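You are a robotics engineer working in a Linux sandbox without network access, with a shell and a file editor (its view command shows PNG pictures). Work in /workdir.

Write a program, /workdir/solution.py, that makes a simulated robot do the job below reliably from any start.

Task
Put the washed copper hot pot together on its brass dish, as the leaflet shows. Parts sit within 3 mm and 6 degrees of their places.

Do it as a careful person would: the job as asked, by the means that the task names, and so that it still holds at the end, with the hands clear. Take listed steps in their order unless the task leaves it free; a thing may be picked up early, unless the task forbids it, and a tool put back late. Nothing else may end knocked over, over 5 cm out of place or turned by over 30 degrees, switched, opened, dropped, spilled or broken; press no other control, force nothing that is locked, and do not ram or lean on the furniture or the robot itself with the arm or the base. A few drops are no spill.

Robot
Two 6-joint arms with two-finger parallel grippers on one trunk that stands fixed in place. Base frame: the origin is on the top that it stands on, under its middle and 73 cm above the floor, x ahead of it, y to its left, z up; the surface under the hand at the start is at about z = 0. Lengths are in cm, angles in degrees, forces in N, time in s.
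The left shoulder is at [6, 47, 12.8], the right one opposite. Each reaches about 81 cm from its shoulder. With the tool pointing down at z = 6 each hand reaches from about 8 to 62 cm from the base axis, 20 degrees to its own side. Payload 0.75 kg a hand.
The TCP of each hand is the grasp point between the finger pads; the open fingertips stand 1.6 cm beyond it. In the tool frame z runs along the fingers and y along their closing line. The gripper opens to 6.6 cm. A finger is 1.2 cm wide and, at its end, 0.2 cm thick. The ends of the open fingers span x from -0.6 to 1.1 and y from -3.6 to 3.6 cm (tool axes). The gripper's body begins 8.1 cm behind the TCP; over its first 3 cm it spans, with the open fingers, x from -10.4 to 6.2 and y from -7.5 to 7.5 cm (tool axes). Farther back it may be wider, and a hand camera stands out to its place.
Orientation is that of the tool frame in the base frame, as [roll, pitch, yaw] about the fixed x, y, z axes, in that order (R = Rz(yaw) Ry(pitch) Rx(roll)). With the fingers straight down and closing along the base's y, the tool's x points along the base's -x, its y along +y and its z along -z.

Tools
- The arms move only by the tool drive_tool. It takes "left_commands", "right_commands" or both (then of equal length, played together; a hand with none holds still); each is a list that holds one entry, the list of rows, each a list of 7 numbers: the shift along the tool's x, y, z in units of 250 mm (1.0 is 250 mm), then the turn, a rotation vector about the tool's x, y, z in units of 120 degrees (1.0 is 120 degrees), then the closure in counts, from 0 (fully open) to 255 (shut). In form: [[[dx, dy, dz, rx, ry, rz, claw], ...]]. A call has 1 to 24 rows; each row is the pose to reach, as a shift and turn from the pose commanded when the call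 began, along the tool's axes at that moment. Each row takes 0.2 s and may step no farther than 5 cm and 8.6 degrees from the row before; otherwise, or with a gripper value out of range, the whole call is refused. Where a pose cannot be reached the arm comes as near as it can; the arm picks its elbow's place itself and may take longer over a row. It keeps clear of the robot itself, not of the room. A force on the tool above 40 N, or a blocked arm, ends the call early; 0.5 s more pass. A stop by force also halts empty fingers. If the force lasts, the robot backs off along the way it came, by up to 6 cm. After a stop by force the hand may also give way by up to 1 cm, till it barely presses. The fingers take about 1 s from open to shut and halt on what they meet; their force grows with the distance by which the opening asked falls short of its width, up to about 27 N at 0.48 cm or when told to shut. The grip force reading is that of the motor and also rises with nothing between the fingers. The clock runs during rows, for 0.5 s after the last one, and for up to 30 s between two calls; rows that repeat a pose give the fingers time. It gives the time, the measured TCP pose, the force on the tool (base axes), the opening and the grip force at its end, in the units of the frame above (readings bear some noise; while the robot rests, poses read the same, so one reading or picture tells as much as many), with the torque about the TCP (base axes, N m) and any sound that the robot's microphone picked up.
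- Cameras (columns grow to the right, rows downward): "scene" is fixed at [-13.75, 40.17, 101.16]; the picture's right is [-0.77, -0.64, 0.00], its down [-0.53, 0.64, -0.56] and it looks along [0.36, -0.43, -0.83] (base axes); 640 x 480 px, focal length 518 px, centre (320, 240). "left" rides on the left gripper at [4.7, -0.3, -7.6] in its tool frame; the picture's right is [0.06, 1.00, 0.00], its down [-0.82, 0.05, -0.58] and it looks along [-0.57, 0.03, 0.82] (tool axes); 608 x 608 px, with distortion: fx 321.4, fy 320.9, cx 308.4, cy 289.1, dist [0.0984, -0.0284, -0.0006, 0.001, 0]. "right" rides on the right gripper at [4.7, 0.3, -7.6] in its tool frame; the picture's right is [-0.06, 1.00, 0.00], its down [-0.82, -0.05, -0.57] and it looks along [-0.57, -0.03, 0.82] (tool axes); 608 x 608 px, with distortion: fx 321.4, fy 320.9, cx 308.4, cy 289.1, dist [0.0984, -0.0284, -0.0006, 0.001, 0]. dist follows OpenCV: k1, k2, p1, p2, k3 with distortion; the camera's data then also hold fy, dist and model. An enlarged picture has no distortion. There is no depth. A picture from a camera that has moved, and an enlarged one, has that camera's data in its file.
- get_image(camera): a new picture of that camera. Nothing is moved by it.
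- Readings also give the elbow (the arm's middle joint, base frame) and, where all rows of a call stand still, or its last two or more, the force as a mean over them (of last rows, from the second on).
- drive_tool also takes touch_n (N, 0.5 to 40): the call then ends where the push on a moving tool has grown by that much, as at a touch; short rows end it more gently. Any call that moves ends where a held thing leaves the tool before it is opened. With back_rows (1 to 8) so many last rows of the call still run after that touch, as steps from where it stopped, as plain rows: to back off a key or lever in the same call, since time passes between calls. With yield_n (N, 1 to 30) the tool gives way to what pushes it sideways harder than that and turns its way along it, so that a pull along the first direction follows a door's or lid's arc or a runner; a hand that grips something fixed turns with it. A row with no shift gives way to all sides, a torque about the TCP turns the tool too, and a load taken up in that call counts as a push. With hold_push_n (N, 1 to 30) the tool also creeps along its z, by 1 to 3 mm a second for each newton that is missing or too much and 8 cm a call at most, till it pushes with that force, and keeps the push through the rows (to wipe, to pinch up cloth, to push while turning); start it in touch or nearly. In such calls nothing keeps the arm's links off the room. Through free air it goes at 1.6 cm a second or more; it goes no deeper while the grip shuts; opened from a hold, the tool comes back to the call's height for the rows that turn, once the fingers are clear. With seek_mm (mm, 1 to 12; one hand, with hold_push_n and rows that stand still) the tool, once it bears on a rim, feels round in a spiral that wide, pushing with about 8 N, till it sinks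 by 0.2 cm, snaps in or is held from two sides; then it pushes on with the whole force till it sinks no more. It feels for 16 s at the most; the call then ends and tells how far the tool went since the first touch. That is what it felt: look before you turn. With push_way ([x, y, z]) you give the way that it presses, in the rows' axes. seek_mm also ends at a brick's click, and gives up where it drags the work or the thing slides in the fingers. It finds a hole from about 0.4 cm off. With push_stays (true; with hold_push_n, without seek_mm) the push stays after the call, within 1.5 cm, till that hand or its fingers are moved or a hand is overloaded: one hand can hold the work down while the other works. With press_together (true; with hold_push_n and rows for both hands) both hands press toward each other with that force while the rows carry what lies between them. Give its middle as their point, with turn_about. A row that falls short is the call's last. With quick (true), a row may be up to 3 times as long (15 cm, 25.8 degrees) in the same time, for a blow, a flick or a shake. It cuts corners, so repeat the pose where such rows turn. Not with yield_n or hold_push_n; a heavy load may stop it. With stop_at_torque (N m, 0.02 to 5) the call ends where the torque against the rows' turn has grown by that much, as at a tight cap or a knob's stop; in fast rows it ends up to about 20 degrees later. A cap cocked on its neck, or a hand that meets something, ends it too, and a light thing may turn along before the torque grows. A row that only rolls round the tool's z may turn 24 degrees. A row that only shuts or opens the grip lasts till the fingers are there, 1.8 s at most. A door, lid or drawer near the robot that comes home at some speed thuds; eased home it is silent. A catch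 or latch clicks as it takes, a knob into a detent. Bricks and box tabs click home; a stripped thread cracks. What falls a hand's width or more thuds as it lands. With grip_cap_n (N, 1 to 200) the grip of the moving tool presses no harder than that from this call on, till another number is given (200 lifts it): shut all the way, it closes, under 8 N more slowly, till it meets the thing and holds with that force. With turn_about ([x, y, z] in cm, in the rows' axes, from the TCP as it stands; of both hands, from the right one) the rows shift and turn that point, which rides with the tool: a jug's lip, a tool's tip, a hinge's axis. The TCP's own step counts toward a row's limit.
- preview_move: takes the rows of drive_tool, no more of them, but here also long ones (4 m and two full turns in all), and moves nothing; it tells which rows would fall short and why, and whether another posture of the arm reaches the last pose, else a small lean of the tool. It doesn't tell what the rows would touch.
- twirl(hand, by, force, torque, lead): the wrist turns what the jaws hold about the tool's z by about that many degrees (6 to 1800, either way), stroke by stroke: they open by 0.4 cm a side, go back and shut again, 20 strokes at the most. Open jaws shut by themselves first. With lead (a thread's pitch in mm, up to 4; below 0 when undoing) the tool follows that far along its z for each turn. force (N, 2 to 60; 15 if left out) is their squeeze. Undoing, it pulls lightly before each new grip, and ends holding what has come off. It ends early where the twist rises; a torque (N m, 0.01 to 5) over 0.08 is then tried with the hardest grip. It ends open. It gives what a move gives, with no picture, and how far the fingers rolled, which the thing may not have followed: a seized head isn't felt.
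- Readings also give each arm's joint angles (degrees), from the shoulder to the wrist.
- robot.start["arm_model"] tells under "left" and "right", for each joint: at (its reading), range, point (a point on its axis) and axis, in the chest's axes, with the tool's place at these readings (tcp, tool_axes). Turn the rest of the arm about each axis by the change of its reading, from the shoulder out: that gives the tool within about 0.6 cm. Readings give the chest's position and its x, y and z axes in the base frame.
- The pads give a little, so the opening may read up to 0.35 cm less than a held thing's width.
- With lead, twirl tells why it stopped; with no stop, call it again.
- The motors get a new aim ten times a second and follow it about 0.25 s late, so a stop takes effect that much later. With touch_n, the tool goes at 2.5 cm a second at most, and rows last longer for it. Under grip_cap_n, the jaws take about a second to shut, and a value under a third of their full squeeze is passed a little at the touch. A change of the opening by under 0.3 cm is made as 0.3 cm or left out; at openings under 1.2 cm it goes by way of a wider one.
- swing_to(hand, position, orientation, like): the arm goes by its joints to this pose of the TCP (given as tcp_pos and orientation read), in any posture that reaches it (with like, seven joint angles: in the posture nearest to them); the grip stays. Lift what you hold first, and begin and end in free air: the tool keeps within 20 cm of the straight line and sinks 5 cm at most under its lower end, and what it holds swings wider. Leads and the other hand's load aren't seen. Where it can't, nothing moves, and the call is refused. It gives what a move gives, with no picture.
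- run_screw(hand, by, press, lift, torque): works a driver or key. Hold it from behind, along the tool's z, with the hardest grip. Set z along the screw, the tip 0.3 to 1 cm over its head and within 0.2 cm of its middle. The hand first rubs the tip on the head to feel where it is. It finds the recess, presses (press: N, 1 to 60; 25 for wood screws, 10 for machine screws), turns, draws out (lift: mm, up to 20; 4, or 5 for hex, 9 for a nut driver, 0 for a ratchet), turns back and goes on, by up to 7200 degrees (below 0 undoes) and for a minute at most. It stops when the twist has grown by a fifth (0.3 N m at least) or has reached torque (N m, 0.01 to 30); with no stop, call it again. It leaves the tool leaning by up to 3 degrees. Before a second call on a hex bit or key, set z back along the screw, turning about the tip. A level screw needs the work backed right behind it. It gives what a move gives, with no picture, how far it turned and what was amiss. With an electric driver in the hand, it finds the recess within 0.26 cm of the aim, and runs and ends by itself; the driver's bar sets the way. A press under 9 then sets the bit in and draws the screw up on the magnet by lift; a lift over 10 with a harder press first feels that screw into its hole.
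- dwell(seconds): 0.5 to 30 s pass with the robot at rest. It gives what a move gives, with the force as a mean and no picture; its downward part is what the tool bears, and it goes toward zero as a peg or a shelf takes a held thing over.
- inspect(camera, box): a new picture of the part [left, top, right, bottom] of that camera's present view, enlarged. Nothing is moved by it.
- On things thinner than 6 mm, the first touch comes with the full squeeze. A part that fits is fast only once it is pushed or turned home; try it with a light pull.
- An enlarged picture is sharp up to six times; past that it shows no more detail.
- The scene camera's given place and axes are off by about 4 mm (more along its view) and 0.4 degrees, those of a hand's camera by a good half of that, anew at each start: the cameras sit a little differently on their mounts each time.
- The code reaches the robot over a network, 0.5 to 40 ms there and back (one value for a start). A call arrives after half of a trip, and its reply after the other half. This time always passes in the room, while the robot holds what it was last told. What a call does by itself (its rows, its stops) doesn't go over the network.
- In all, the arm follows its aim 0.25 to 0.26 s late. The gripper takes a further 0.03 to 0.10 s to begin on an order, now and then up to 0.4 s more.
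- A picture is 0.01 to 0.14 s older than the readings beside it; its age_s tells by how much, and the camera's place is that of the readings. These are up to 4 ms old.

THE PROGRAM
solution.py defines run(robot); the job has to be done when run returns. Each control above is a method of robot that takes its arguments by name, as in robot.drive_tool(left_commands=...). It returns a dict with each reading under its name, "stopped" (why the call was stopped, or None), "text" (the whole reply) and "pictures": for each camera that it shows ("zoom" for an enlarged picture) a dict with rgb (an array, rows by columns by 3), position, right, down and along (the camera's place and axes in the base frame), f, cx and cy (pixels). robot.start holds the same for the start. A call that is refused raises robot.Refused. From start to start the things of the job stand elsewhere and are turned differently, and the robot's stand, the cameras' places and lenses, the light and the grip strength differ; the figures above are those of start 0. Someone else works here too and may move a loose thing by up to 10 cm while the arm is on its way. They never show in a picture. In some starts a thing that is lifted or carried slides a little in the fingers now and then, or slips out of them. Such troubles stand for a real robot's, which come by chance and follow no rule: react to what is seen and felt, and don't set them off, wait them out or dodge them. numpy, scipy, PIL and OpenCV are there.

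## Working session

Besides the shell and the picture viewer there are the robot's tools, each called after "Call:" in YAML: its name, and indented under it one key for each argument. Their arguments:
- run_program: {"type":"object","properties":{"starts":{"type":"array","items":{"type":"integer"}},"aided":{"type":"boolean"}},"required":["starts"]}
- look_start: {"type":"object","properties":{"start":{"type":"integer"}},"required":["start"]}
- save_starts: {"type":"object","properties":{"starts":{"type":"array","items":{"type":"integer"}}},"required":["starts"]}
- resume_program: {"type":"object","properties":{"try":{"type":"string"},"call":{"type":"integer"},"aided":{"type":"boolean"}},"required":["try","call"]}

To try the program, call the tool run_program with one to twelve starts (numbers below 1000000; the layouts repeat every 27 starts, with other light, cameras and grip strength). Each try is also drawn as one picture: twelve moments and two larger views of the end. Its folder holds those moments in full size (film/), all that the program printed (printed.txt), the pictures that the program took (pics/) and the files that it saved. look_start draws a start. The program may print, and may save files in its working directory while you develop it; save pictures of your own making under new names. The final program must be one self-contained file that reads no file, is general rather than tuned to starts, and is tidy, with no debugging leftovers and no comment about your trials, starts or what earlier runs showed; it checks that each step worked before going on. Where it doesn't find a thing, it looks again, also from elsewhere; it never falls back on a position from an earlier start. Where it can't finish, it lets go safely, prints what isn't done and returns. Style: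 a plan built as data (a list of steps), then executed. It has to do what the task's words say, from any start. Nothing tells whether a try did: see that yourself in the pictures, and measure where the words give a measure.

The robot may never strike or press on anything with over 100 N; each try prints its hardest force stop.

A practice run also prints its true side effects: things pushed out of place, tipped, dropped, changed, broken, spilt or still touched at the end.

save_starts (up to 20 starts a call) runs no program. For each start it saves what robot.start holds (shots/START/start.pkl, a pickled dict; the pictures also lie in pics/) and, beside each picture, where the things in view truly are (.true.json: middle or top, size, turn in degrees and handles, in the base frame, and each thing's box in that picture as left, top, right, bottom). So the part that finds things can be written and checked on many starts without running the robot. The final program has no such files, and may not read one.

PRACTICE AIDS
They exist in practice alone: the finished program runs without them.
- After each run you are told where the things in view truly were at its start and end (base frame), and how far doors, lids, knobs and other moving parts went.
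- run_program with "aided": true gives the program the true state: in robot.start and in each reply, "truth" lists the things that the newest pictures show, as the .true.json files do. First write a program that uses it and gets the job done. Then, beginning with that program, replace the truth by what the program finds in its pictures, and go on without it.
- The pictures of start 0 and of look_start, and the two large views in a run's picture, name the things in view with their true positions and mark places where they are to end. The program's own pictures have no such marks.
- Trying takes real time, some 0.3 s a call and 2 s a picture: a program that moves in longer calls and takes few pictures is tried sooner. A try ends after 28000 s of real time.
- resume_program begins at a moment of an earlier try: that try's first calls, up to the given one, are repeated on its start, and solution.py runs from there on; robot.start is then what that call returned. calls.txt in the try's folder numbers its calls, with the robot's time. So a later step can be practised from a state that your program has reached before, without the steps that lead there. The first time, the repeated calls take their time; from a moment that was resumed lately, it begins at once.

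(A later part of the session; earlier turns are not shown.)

View /workdir/runs/042_start607/film.png

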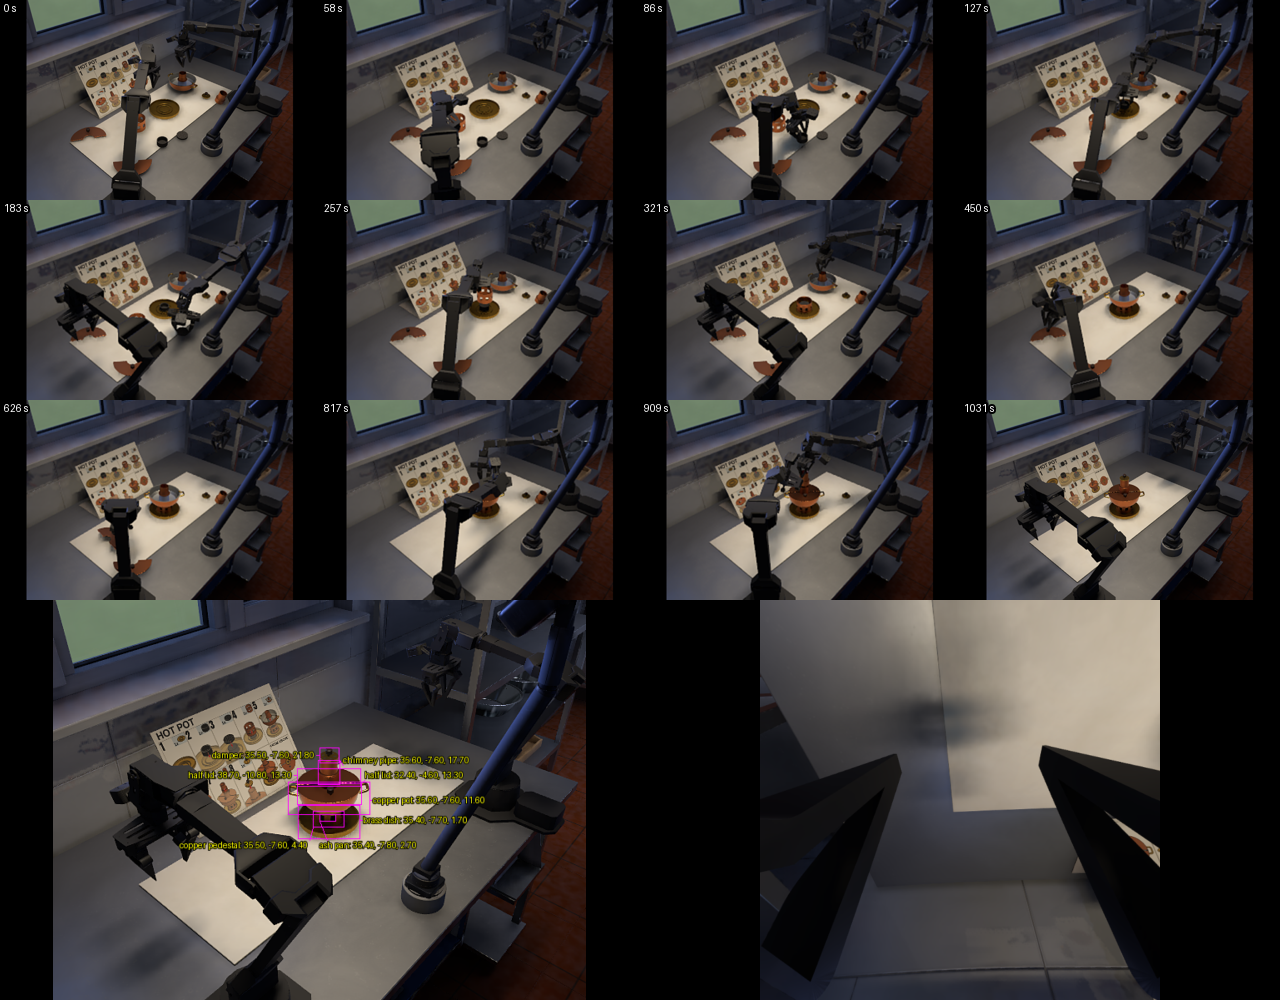

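View /workdir/runs/042_start602/film.png

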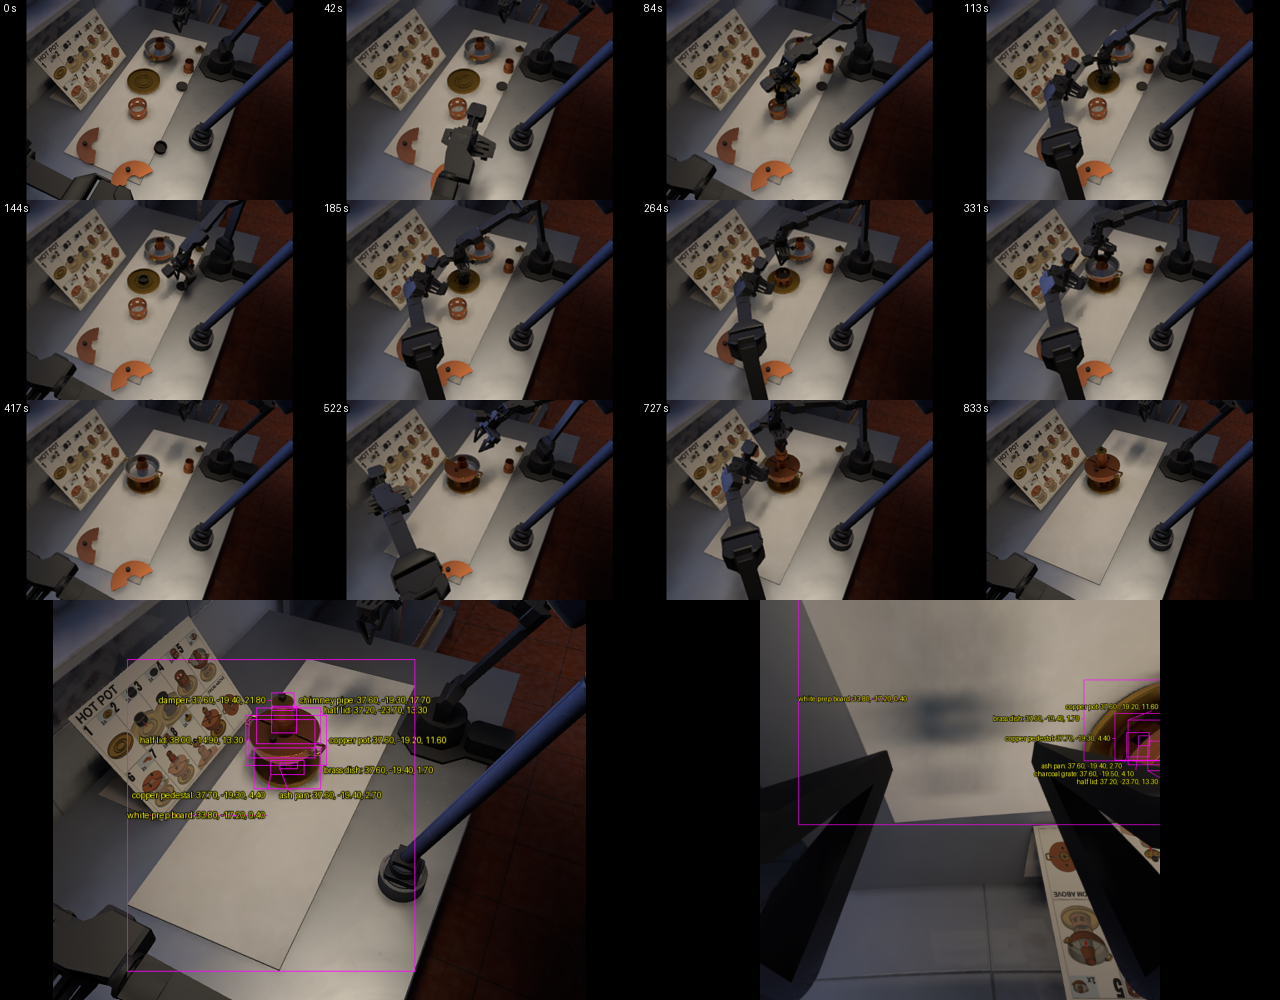

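Call:
run_program:
  starts: [611,612,613,614,615,616,617,618,619,620,621,622]

```text
start 611: the program ran to its end; ended at 860 s after 431 calls; force stops 0; side effects: none; picture: runs/043_start611/film.png
truly, at the start (base frame, cm): brass dish middle [38.4, -2.5, 1.7], turned 121.0 degrees; ash pan middle [15.2, 11.7, 1.3], turned -123.0 degrees; charcoal grate middle [18.1, -14.8, 1.6], turned 175.0 degrees; copper pedestal middle [48.8, 20.5, 3.8], turned -68.0 degrees; copper pot middle [43.1, -28.0, 5.8], turned 96.0 degrees; half lid middle [47.8, 43.7, 2.3], turned 90.0 degrees; half lid middle [26.7, 41.5, 2.3], turned 12.0 degrees; chimney pipe middle [23.4, -35.5, 4.1], turned -56.0 degrees; damper middle [26.3, -43.5, 2.1], turned -179.0 degrees; white prep board middle [35.3, 3.5, 0.4], turned -90.0 degrees; hot pot leaflet middle [67.5, 0.3, 13.3], turned -90.0 degrees
truly, at the end (base frame, cm): brass dish middle [38.4, -2.5, 1.7], turned 121.0 degrees; copper pot middle [38.4, -2.5, 11.6], turned 121.0 degrees; half lid middle [42.2, -0.2, 13.3], turned -59.0 degrees; half lid middle [34.6, -4.7, 13.3], turned 120.0 degrees; chimney pipe middle [38.6, -2.4, 17.7], turned 61.0 degrees; damper middle [38.5, -2.4, 21.8], turned 151.0 degrees
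Setback: the damper left the fingers.
The hot pot stands assembled on its dish.

start 612: the program ran to its end; ended at 841 s after 429 calls; force stops 0; side effects: none; picture: runs/043_start612/film.png
truly, at the start (base frame, cm): brass dish middle [40.8, -9.9, 1.7], turned -4.0 degrees; ash pan middle [19.0, 3.5, 2.1], turned -77.0 degrees; charcoal grate middle [20.3, -40.4, 1.6], turned -91.0 degrees; copper pedestal middle [35.4, 8.2, 3.8], turned -136.0 degrees; copper pot middle [41.6, -35.0, 5.8], turned -93.0 degrees; half lid middle [39.9, 30.5, 2.3], turned 161.0 degrees; half lid middle [19.2, 22.2, 2.3], turned -64.0 degrees; chimney pipe middle [20.5, -8.9, 4.1], turned 59.0 degrees; damper middle [16.6, -22.0, 2.2], turned 121.0 degrees; white prep board middle [34.6, -10.2, 0.4], turned -89.0 degrees; hot pot leaflet middle [64.4, -16.3, 13.3], turned -90.0 degrees
truly, at the end (base frame, cm): brass dish middle [40.8, -9.8, 1.7], turned -4.0 degrees; ash pan middle [40.9, -9.8, 2.7], turned -116.0 degrees; copper pedestal middle [40.8, -9.8, 4.4], turned 168.0 degrees; copper pot middle [40.9, -9.7, 11.6], turned 19.0 degrees; half lid middle [42.3, -13.9, 13.3], turned -160.0 degrees; half lid middle [39.3, -5.6, 13.3], turned 20.0 degrees; chimney pipe middle [40.8, -9.8, 17.7], turned 50.0 degrees; damper middle [40.8, -9.8, 21.8], turned -22.0 degrees
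The hot pot stands assembled on its dish.

start 613: the program ran to its end; ended at 780 s after 390 calls; force stops 0; side effects: none; picture: runs/043_start613/film.png
truly, at the start (base frame, cm): brass dish middle [29.1, 12.4, 1.7], turned 2.0 degrees; ash pan middle [22.8, -4.8, 2.1], turned -99.0 degrees; charcoal grate middle [20.6, -18.7, 1.6], turned -30.0 degrees; copper pedestal middle [47.5, 15.7, 3.8], turned 78.0 degrees; copper pot middle [40.7, -35.4, 5.8], turned -88.0 degrees; half lid middle [46.3, 30.6, 2.3], turned -38.0 degrees; half lid middle [18.3, 33.0, 2.3], turned -24.0 degrees; chimney pipe middle [27.0, -30.0, 4.1], turned -69.0 degrees; damper middle [25.8, -43.4, 2.4], turned 56.0 degrees; white prep board middle [35.5, -1.3, 0.4], turned -90.0 degrees; hot pot leaflet middle [66.9, -2.6, 13.3], turned -89.0 degrees
truly, at the end (base frame, cm): brass dish middle [29.1, 12.4, 1.7], turned 2.0 degrees; copper pot middle [29.2, 12.4, 11.6], turned 11.0 degrees; half lid middle [30.0, 8.0, 13.3], turned -169.0 degrees; half lid middle [28.3, 16.7, 13.3], turned 11.0 degrees; chimney pipe middle [29.2, 12.3, 17.7], turned -134.0 degrees; damper middle [29.2, 12.2, 21.8], turned -141.0 degrees
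The hot pot stands assembled on its dish.

start 614: the program ran to its end; ended at 864 s after 419 calls; force stops 0; side effects: none; picture: runs/043_start614/film.png
truly, at the start (base frame, cm): brass dish middle [42.6, -7.3, 1.7], turned -161.0 degrees; ash pan middle [19.7, 4.9, 2.1], turned 153.0 degrees; charcoal grate middle [26.5, -37.6, 1.6], turned 28.0 degrees; copper pedestal middle [47.5, 12.5, 3.8], turned 6.0 degrees; copper pot middle [42.5, -33.1, 5.8], turned -80.0 degrees; half lid middle [44.6, 29.0, 2.3], turned 105.0 degrees; half lid middle [17.2, 27.1, 2.1], turned 80.0 degrees; chimney pipe middle [15.3, -15.3, 3.3], turned 4.0 degrees; damper middle [4.4, -14.7, 1.6], turned 124.0 degrees; white prep board middle [36.3, -2.1, 0.4], turned -90.0 degrees; hot pot leaflet middle [66.0, 0.2, 13.3], turned -92.0 degrees
truly, at the end (base frame, cm): brass dish middle [42.6, -7.3, 1.7], turned -161.0 degrees; ash pan middle [42.7, -7.2, 2.7], turned 128.0 degrees; copper pedestal middle [42.7, -7.2, 4.4], turned 22.0 degrees; copper pot middle [42.8, -7.2, 11.6], turned 19.0 degrees; half lid middle [41.3, -3.1, 13.3], turned 19.0 degrees; half lid middle [44.1, -11.4, 13.3], turned -162.0 degrees; chimney pipe middle [42.7, -7.3, 17.7], turned 67.0 degrees; damper middle [42.7, -7.3, 21.8], turned -8.0 degrees
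Setback: the lid 2 is not where it was.
The hot pot stands assembled on its dish.

start 615: the program ran to its end; ended at 805 s after 394 calls; force stops 0; side effects: none; picture: runs/043_start615/film.png
truly, at the start (base frame, cm): brass dish middle [30.2, -10.6, 1.7], turned 170.0 degrees; ash pan middle [20.0, 10.1, 2.1], turned -89.0 degrees; charcoal grate middle [8.8, -26.4, 0.8], turned 57.0 degrees; copper pedestal middle [47.7, -3.5, 3.8], turned -17.0 degrees; copper pot middle [42.3, -42.2, 5.8], turned -76.0 degrees; half lid middle [43.2, 13.4, 2.3], turned -155.0 degrees; half lid middle [19.1, 25.0, 2.3], turned 172.0 degrees; chimney pipe middle [24.8, -54.7, 4.1], turned -76.0 degrees; damper middle [16.9, -37.3, 2.1], turned 90.0 degrees; white prep board middle [35.3, -12.0, 0.4], turned -89.0 degrees
truly, at the end (base frame, cm): brass dish middle [30.2, -10.6, 1.7], turned 170.0 degrees; ash pan middle [30.2, -10.6, 2.7], turned -46.0 degrees; copper pedestal middle [30.2, -10.6, 4.4], turned 13.0 degrees; copper pot middle [30.2, -10.6, 11.6], turned 42.0 degrees; half lid middle [27.2, -7.4, 13.3], turned 42.0 degrees; half lid middle [33.2, -13.8, 13.3], turned -138.0 degrees; chimney pipe middle [30.2, -10.6, 17.7], turned -4.0 degrees; damper middle [30.1, -10.7, 21.8], turned -79.0 degrees; white prep board middle [35.3, -12.0, 0.4], turned -89.0 degrees
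The hot pot stands assembled on its dish.

start 616: the program ran to its end; ended at 714 s after 355 calls; force stops 0; side effects: none; picture: runs/043_start616/film.png
truly, at the start (base frame, cm): brass dish middle [39.2, -5.0, 1.7], turned 11.0 degrees; ash pan middle [21.9, -11.5, 2.1], turned -107.0 degrees; charcoal grate middle [19.4, 9.3, 1.6], turned 97.0 degrees; copper pedestal middle [34.2, 11.9, 3.8], turned 112.0 degrees; copper pot middle [41.6, -24.8, 5.8], turned 1.0 degrees; half lid middle [47.1, 31.3, 2.3], turned -21.0 degrees; half lid middle [17.7, 32.2, 2.3], turned -135.0 degrees; chimney pipe middle [21.4, -44.4, 4.1], turned 84.0 degrees; damper middle [13.3, -29.2, 1.6], turned -112.0 degrees; white prep board middle [35.5, -1.9, 0.4], turned -89.0 degrees; hot pot leaflet middle [65.8, -2.0, 13.3], turned -88.0 degrees
truly, at the end (base frame, cm): brass dish middle [39.2, -5.0, 1.7], turned 11.0 degrees; copper pedestal middle [39.2, -4.9, 4.4], turned 127.0 degrees; copper pot middle [39.2, -4.8, 11.6], turned -43.0 degrees; half lid middle [42.2, -1.6, 13.3], turned -43.0 degrees; half lid middle [36.2, -8.1, 13.3], turned 138.0 degrees; chimney pipe middle [39.3, -4.8, 17.7], turned -93.0 degrees; damper middle [39.3, -4.9, 21.8], turned -18.0 degrees
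The hot pot stands assembled on its dish.

start 617: the program ran to its end; ended at 808 s after 396 calls; force stops 0; side effects: none; picture: runs/043_start617/film.png
truly, at the start (base frame, cm): brass dish middle [44.8, 3.6, 1.7], turned -88.0 degrees; ash pan middle [19.2, 29.9, 2.1], turned -62.0 degrees; charcoal grate middle [24.9, 13.4, 1.6], turned 145.0 degrees; copper pedestal middle [30.2, 0.8, 3.8], turned -170.0 degrees; copper pot middle [41.0, -23.5, 5.8], turned 95.0 degrees; half lid middle [48.7, 47.2, 2.3], turned -53.0 degrees; half lid middle [26.1, 45.5, 2.3], turned -1.0 degrees; chimney pipe middle [12.8, -24.3, 3.3], turned 100.0 degrees; damper middle [19.4, -34.6, 2.4], turned -134.0 degrees; white prep board middle [36.0, 6.2, 0.4], turned -90.0 degrees; hot pot leaflet middle [66.3, 9.2, 13.3], turned -90.0 degrees
truly, at the end (base frame, cm): brass dish middle [44.8, 3.6, 1.7], turned -88.0 degrees; copper pot middle [44.8, 3.4, 11.6], turned 117.0 degrees; half lid middle [48.7, 5.4, 13.3], turned -63.0 degrees; half lid middle [40.8, 1.4, 13.3], turned 118.0 degrees; chimney pipe middle [44.8, 3.5, 17.7], turned 172.0 degrees; damper middle [44.7, 3.4, 21.8], turned -17.0 degrees
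The hot pot stands assembled on its dish.

start 618: the program ran to its end; ended at 728 s after 365 calls; force stops 0; side effects: none; picture: runs/043_start618/film.png
truly, at the start (base frame, cm): brass dish middle [40.0, -7.2, 1.7], turned 100.0 degrees; ash pan middle [9.3, 2.3, 1.3], turned 17.0 degrees; charcoal grate middle [25.2, -39.9, 1.6], turned 105.0 degrees; copper pedestal middle [30.8, 9.8, 3.8], turned 9.0 degrees; copper pot middle [42.9, -31.1, 5.8], turned 84.0 degrees; half lid middle [41.3, 35.2, 2.3], turned 40.0 degrees; half lid middle [18.2, 26.5, 2.3], turned 32.0 degrees; chimney pipe middle [19.6, -46.0, 4.1], turned -114.0 degrees; damper middle [17.9, -10.9, 2.4], turned -102.0 degrees; white prep board middle [33.8, -5.5, 0.4], turned -89.0 degrees; hot pot leaflet middle [65.6, -5.0, 13.3], turned -93.0 degrees
truly, at the end (base frame, cm): brass dish middle [40.0, -7.2, 1.7], turned 100.0 degrees; ash pan middle [40.1, -7.2, 2.7], turned 39.0 degrees; copper pedestal middle [40.1, -7.1, 4.4], turned -39.0 degrees; copper pot middle [40.0, -7.0, 11.6], turned 113.0 degrees; half lid middle [35.9, -8.8, 13.3], turned 114.0 degrees; half lid middle [44.0, -5.2, 13.3], turned -67.0 degrees; chimney pipe middle [40.0, -7.1, 17.7], turned 148.0 degrees; damper middle [40.0, -7.1, 21.8], turned -49.0 degrees
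The hot pot stands assembled on its dish.

start 619: the program ran to its end; ended at 787 s after 391 calls; force stops 0; side effects: none; picture: runs/043_start619/film.png
truly, at the start (base frame, cm): brass dish middle [32.1, -12.5, 1.7], turned 176.0 degrees; ash pan middle [17.1, -2.8, 1.9], turned 109.0 degrees; charcoal grate middle [8.3, -11.1, 0.8], turned -20.0 degrees; copper pedestal middle [47.8, 0.3, 3.8], turned -160.0 degrees; copper pot middle [40.6, -40.8, 5.8], turned 71.0 degrees; half lid middle [45.2, 30.5, 2.3], turned 44.0 degrees; half lid middle [19.9, 24.5, 2.3], turned 11.0 degrees; chimney pipe middle [19.0, -56.8, 3.8], turned -93.0 degrees; damper middle [16.4, -32.7, 2.0], turned 47.0 degrees; white prep board middle [35.5, -11.0, 0.4], turned -90.0 degrees
truly, at the end (base frame, cm): brass dish middle [32.1, -12.5, 1.7], turned 175.0 degrees; ash pan middle [32.2, -12.5, 2.7], turned -9.0 degrees; copper pedestal middle [32.2, -12.4, 4.4], turned 130.0 degrees; copper pot middle [32.1, -12.3, 11.6], turned 107.0 degrees; half lid middle [36.4, -11.1, 13.3], turned -73.0 degrees; half lid middle [27.9, -13.6, 13.3], turned 107.0 degrees; chimney pipe middle [32.1, -12.4, 17.7], turned 6.0 degrees; damper middle [32.1, -12.4, 21.8], turned -106.0 degrees
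The hot pot stands assembled on its dish.

start 620: the program ran to its end; ended at 797 s after 403 calls; force stops 0; side effects: none; picture: runs/043_start620/film.png
truly, at the start (base frame, cm): brass dish middle [37.7, -9.7, 1.7], turned 56.0 degrees; ash pan middle [8.1, -12.8, 1.3], turned 115.0 degrees; charcoal grate middle [17.1, -10.2, 1.4], turned -54.0 degrees; copper pedestal middle [35.6, 8.3, 3.8], turned -1.0 degrees; copper pot middle [40.0, -36.5, 5.8], turned -90.0 degrees; half lid middle [50.9, 22.4, 2.3], turned -65.0 degrees; half lid middle [27.8, 27.1, 2.3], turned -136.0 degrees; chimney pipe middle [25.5, -37.2, 4.1], turned 5.0 degrees; damper middle [24.4, -27.9, 2.4], turned -134.0 degrees; white prep board middle [35.5, -11.0, 0.4], turned -90.0 degrees; hot pot leaflet middle [66.4, -9.7, 13.3], turned -89.0 degrees
truly, at the end (base frame, cm): brass dish middle [37.7, -9.7, 1.7], turned 56.0 degrees; ash pan middle [37.8, -9.7, 2.7], turned 80.0 degrees; copper pedestal middle [37.7, -9.6, 4.4], turned -53.0 degrees; copper pot middle [37.7, -9.6, 11.6], turned -52.0 degrees; half lid middle [41.2, -7.0, 13.3], turned -52.0 degrees; half lid middle [34.3, -12.4, 13.3], turned 128.0 degrees; chimney pipe middle [37.6, -9.6, 17.7], turned 26.0 degrees; damper middle [37.7, -9.6, 21.8], turned -36.0 degrees; white prep board middle [35.5, -11.0, 0.4], turned -90.0 degrees
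The hot pot stands assembled on its dish.

start 621: the program ran to its end; ended at 878 s after 431 calls; force stops 0; side effects: none; picture: runs/043_start621/film.png
truly, at the start (base frame, cm): brass dish middle [43.1, -15.3, 1.7], turned -90.0 degrees; ash pan middle [19.3, -2.8, 2.1], turned -56.0 degrees; charcoal grate middle [23.1, -29.6, 1.6], turned -54.0 degrees; copper pedestal middle [39.0, 0.8, 3.8], turned -48.0 degrees; copper pot middle [36.6, -50.9, 5.8], turned 1.0 degrees; half lid middle [49.8, 22.4, 2.3], turned 83.0 degrees; half lid middle [19.3, 22.4, 2.3], turned -163.0 degrees; chimney pipe middle [25.6, -18.6, 4.1], turned 153.0 degrees; damper middle [15.8, -62.5, 1.6], turned 100.0 degrees; white prep board middle [35.5, -14.2, 0.4], turned -89.0 degrees; hot pot leaflet middle [67.0, -29.2, 13.3], turned -89.0 degrees
truly, at the end (base frame, cm): brass dish middle [43.2, -15.2, 1.7], turned -90.0 degrees; ash pan middle [43.1, -15.2, 2.7], turned -86.0 degrees; charcoal grate middle [43.0, -15.2, 4.1], turned -71.0 degrees; copper pedestal middle [43.2, -15.2, 4.4], turned 31.0 degrees; copper pot middle [43.2, -15.2, 11.6], turned 12.0 degrees; half lid middle [42.2, -10.9, 13.3], turned 13.0 degrees; half lid middle [44.1, -19.6, 13.3], turned -167.0 degrees; chimney pipe middle [43.1, -15.2, 17.7], turned 151.0 degrees; damper middle [43.1, -15.2, 21.8], turned -38.0 degrees; white prep board middle [35.6, -14.1, 0.4], turned -89.0 degrees
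Setback: the pedestal is not where it was.
The hot pot stands assembled on its dish.

start 622: the program ran to its end; ended at 772 s after 380 calls; force stops 0; side effects: none; picture: runs/043_start622/film.png
truly, at the start (base frame, cm): brass dish middle [34.9, -0.7, 1.7], turned -91.0 degrees; ash pan middle [21.3, -2.6, 2.1], turned 113.0 degrees; charcoal grate middle [19.3, -12.0, 1.6], turned -179.0 degrees; copper pedestal middle [49.4, 5.7, 3.8], turned -97.0 degrees; copper pot middle [41.1, -24.3, 5.8], turned 76.0 degrees; half lid middle [45.3, 41.4, 2.3], turned 58.0 degrees; half lid middle [20.8, 38.6, 2.3], turned 101.0 degrees; chimney pipe middle [23.7, -36.1, 4.1], turned 112.0 degrees; damper middle [7.7, -27.4, 1.6], turned 122.0 degrees; white prep board middle [34.9, -0.7, 0.4], turned -91.0 degrees; hot pot leaflet middle [66.0, 0.4, 13.3], turned -92.0 degrees
truly, at the end (base frame, cm): brass dish middle [34.9, -0.7, 1.7], turned -91.0 degrees; copper pedestal middle [34.9, -0.6, 4.4], turned -113.0 degrees; copper pot middle [34.8, -0.7, 11.6], turned 94.0 degrees; half lid middle [30.5, -1.0, 13.3], turned 95.0 degrees; half lid middle [39.2, -0.4, 13.3], turned -86.0 degrees; chimney pipe middle [34.8, -0.5, 17.7], turned 40.0 degrees; damper middle [34.7, -0.5, 21.8], turned -16.0 degrees
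The hot pot stands assembled on its dish.
```

```bash
cd /workdir; cmp solution.py /tmp/final_042.py && echo same; grep -n '#' solution.py | grep -v "^.*# ------" | cut -c1-190; echo; grep -n -i "trial\b\|start [0-9]\|earlier\|debug\|truth\|todo\|imwrite\|import " solution.py; cat runs/04[23]_*/printed.txt | sort | uniq -c | sort -rn | cut -c1-150 | head -20
```

```text
same
25:SETBACKS = (Trouble, ArithmeticError, ValueError, cv2.error)    # a degenerate fit counts as a failed check
284:    share: float            # the share of its outline that has that colour
285:    sure: float             # the likeness from which a match counts
286:    leans: tuple = ()       # roll and pitch in which it may lean on an edge of the board
287:    plain: tuple = None     # radius and height of a face that is evenly lit
288:    faint: float = 0.3      # the least support that its edges find in the shade of a hand
305:    bend: float = 48.0      # a straighter elbow feels its own friction as a large force
306:    reach: float = np.inf   # farther out, the shoulder hardly lifts it
311:    low: float      # height of the fingertips over the part's foot
312:    deep: float     # how far the fingertips go past the pinch
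313:    width: float    # the opening on the part
314:    room: float     # the opening before and after
316:    wall: float = 0.0   # the radius of a wall that is pinched
335:    rise: float             # how high it sits there
336:    high: float             # how far over that it arrives
337:    low: float              # and is lined up
338:    aside: float = 0.0      # how far from the middle it arrives
339:    yaw: float = None       # its turn, where that matters
340:    plumb: bool = False     # whether the stack is measured anew before it
448:    support: float = 0.0    # how well its visible edges lie on those of the picture
449:    count: int = 0          # the number of visible edge points
450:    share: float = 0.0      # their share of all that face the camera
1235:        self.vacant = []    # places where a match proved false
1382:    # moving about
1416:    # finding things
1483:    # checking the stack
1564:    # handling parts
1649:                base.spin(1.3 * np.sign(slope))     # a lid's raised corner lies on a tab of the pot

8:from itertools import product
9:from typing import NamedTuple
11:import cv2
12:import numpy as np
13:from scipy.ndimage import gaussian_filter1d
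14:from scipy.spatial import ConvexHull
15:from scipy.spatial.transform import Rotation
     24 The hot pot stands assembled on its dish.
      3 Setback: the lid 1 left the fingers.
      2 Setback: the grate is not where it was.
      1 Setback: the pot does not sit right.
      1 Setback: the pedestal is not where it was.
      1 Setback: the lid 2 left the fingers.
      1 Setback: the lid 2 is not where it was.
      1 Setback: the damper left the fingers.
```

View /workdir/runs/043_start611/film.png

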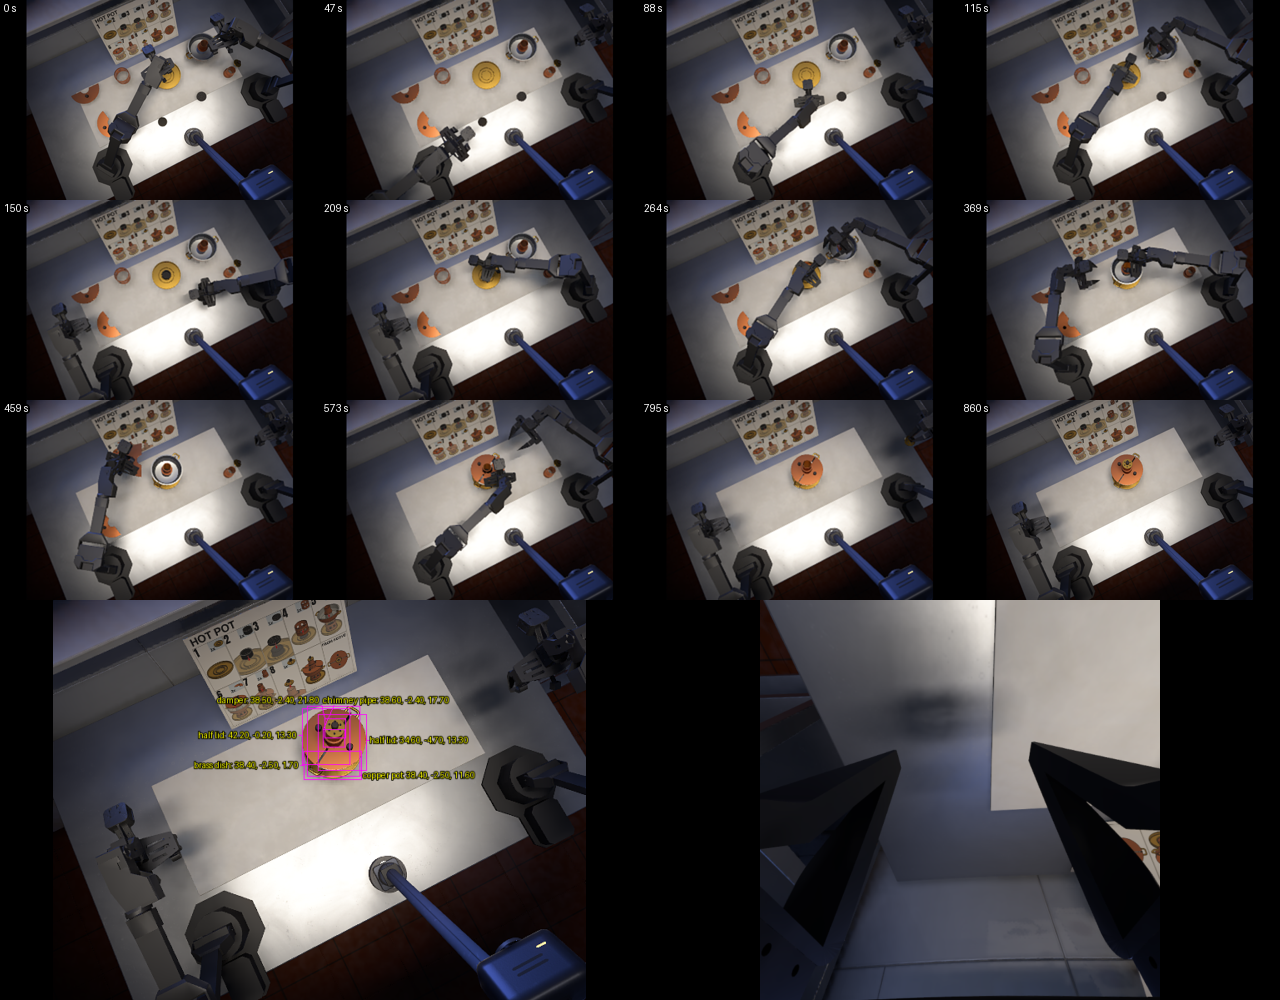

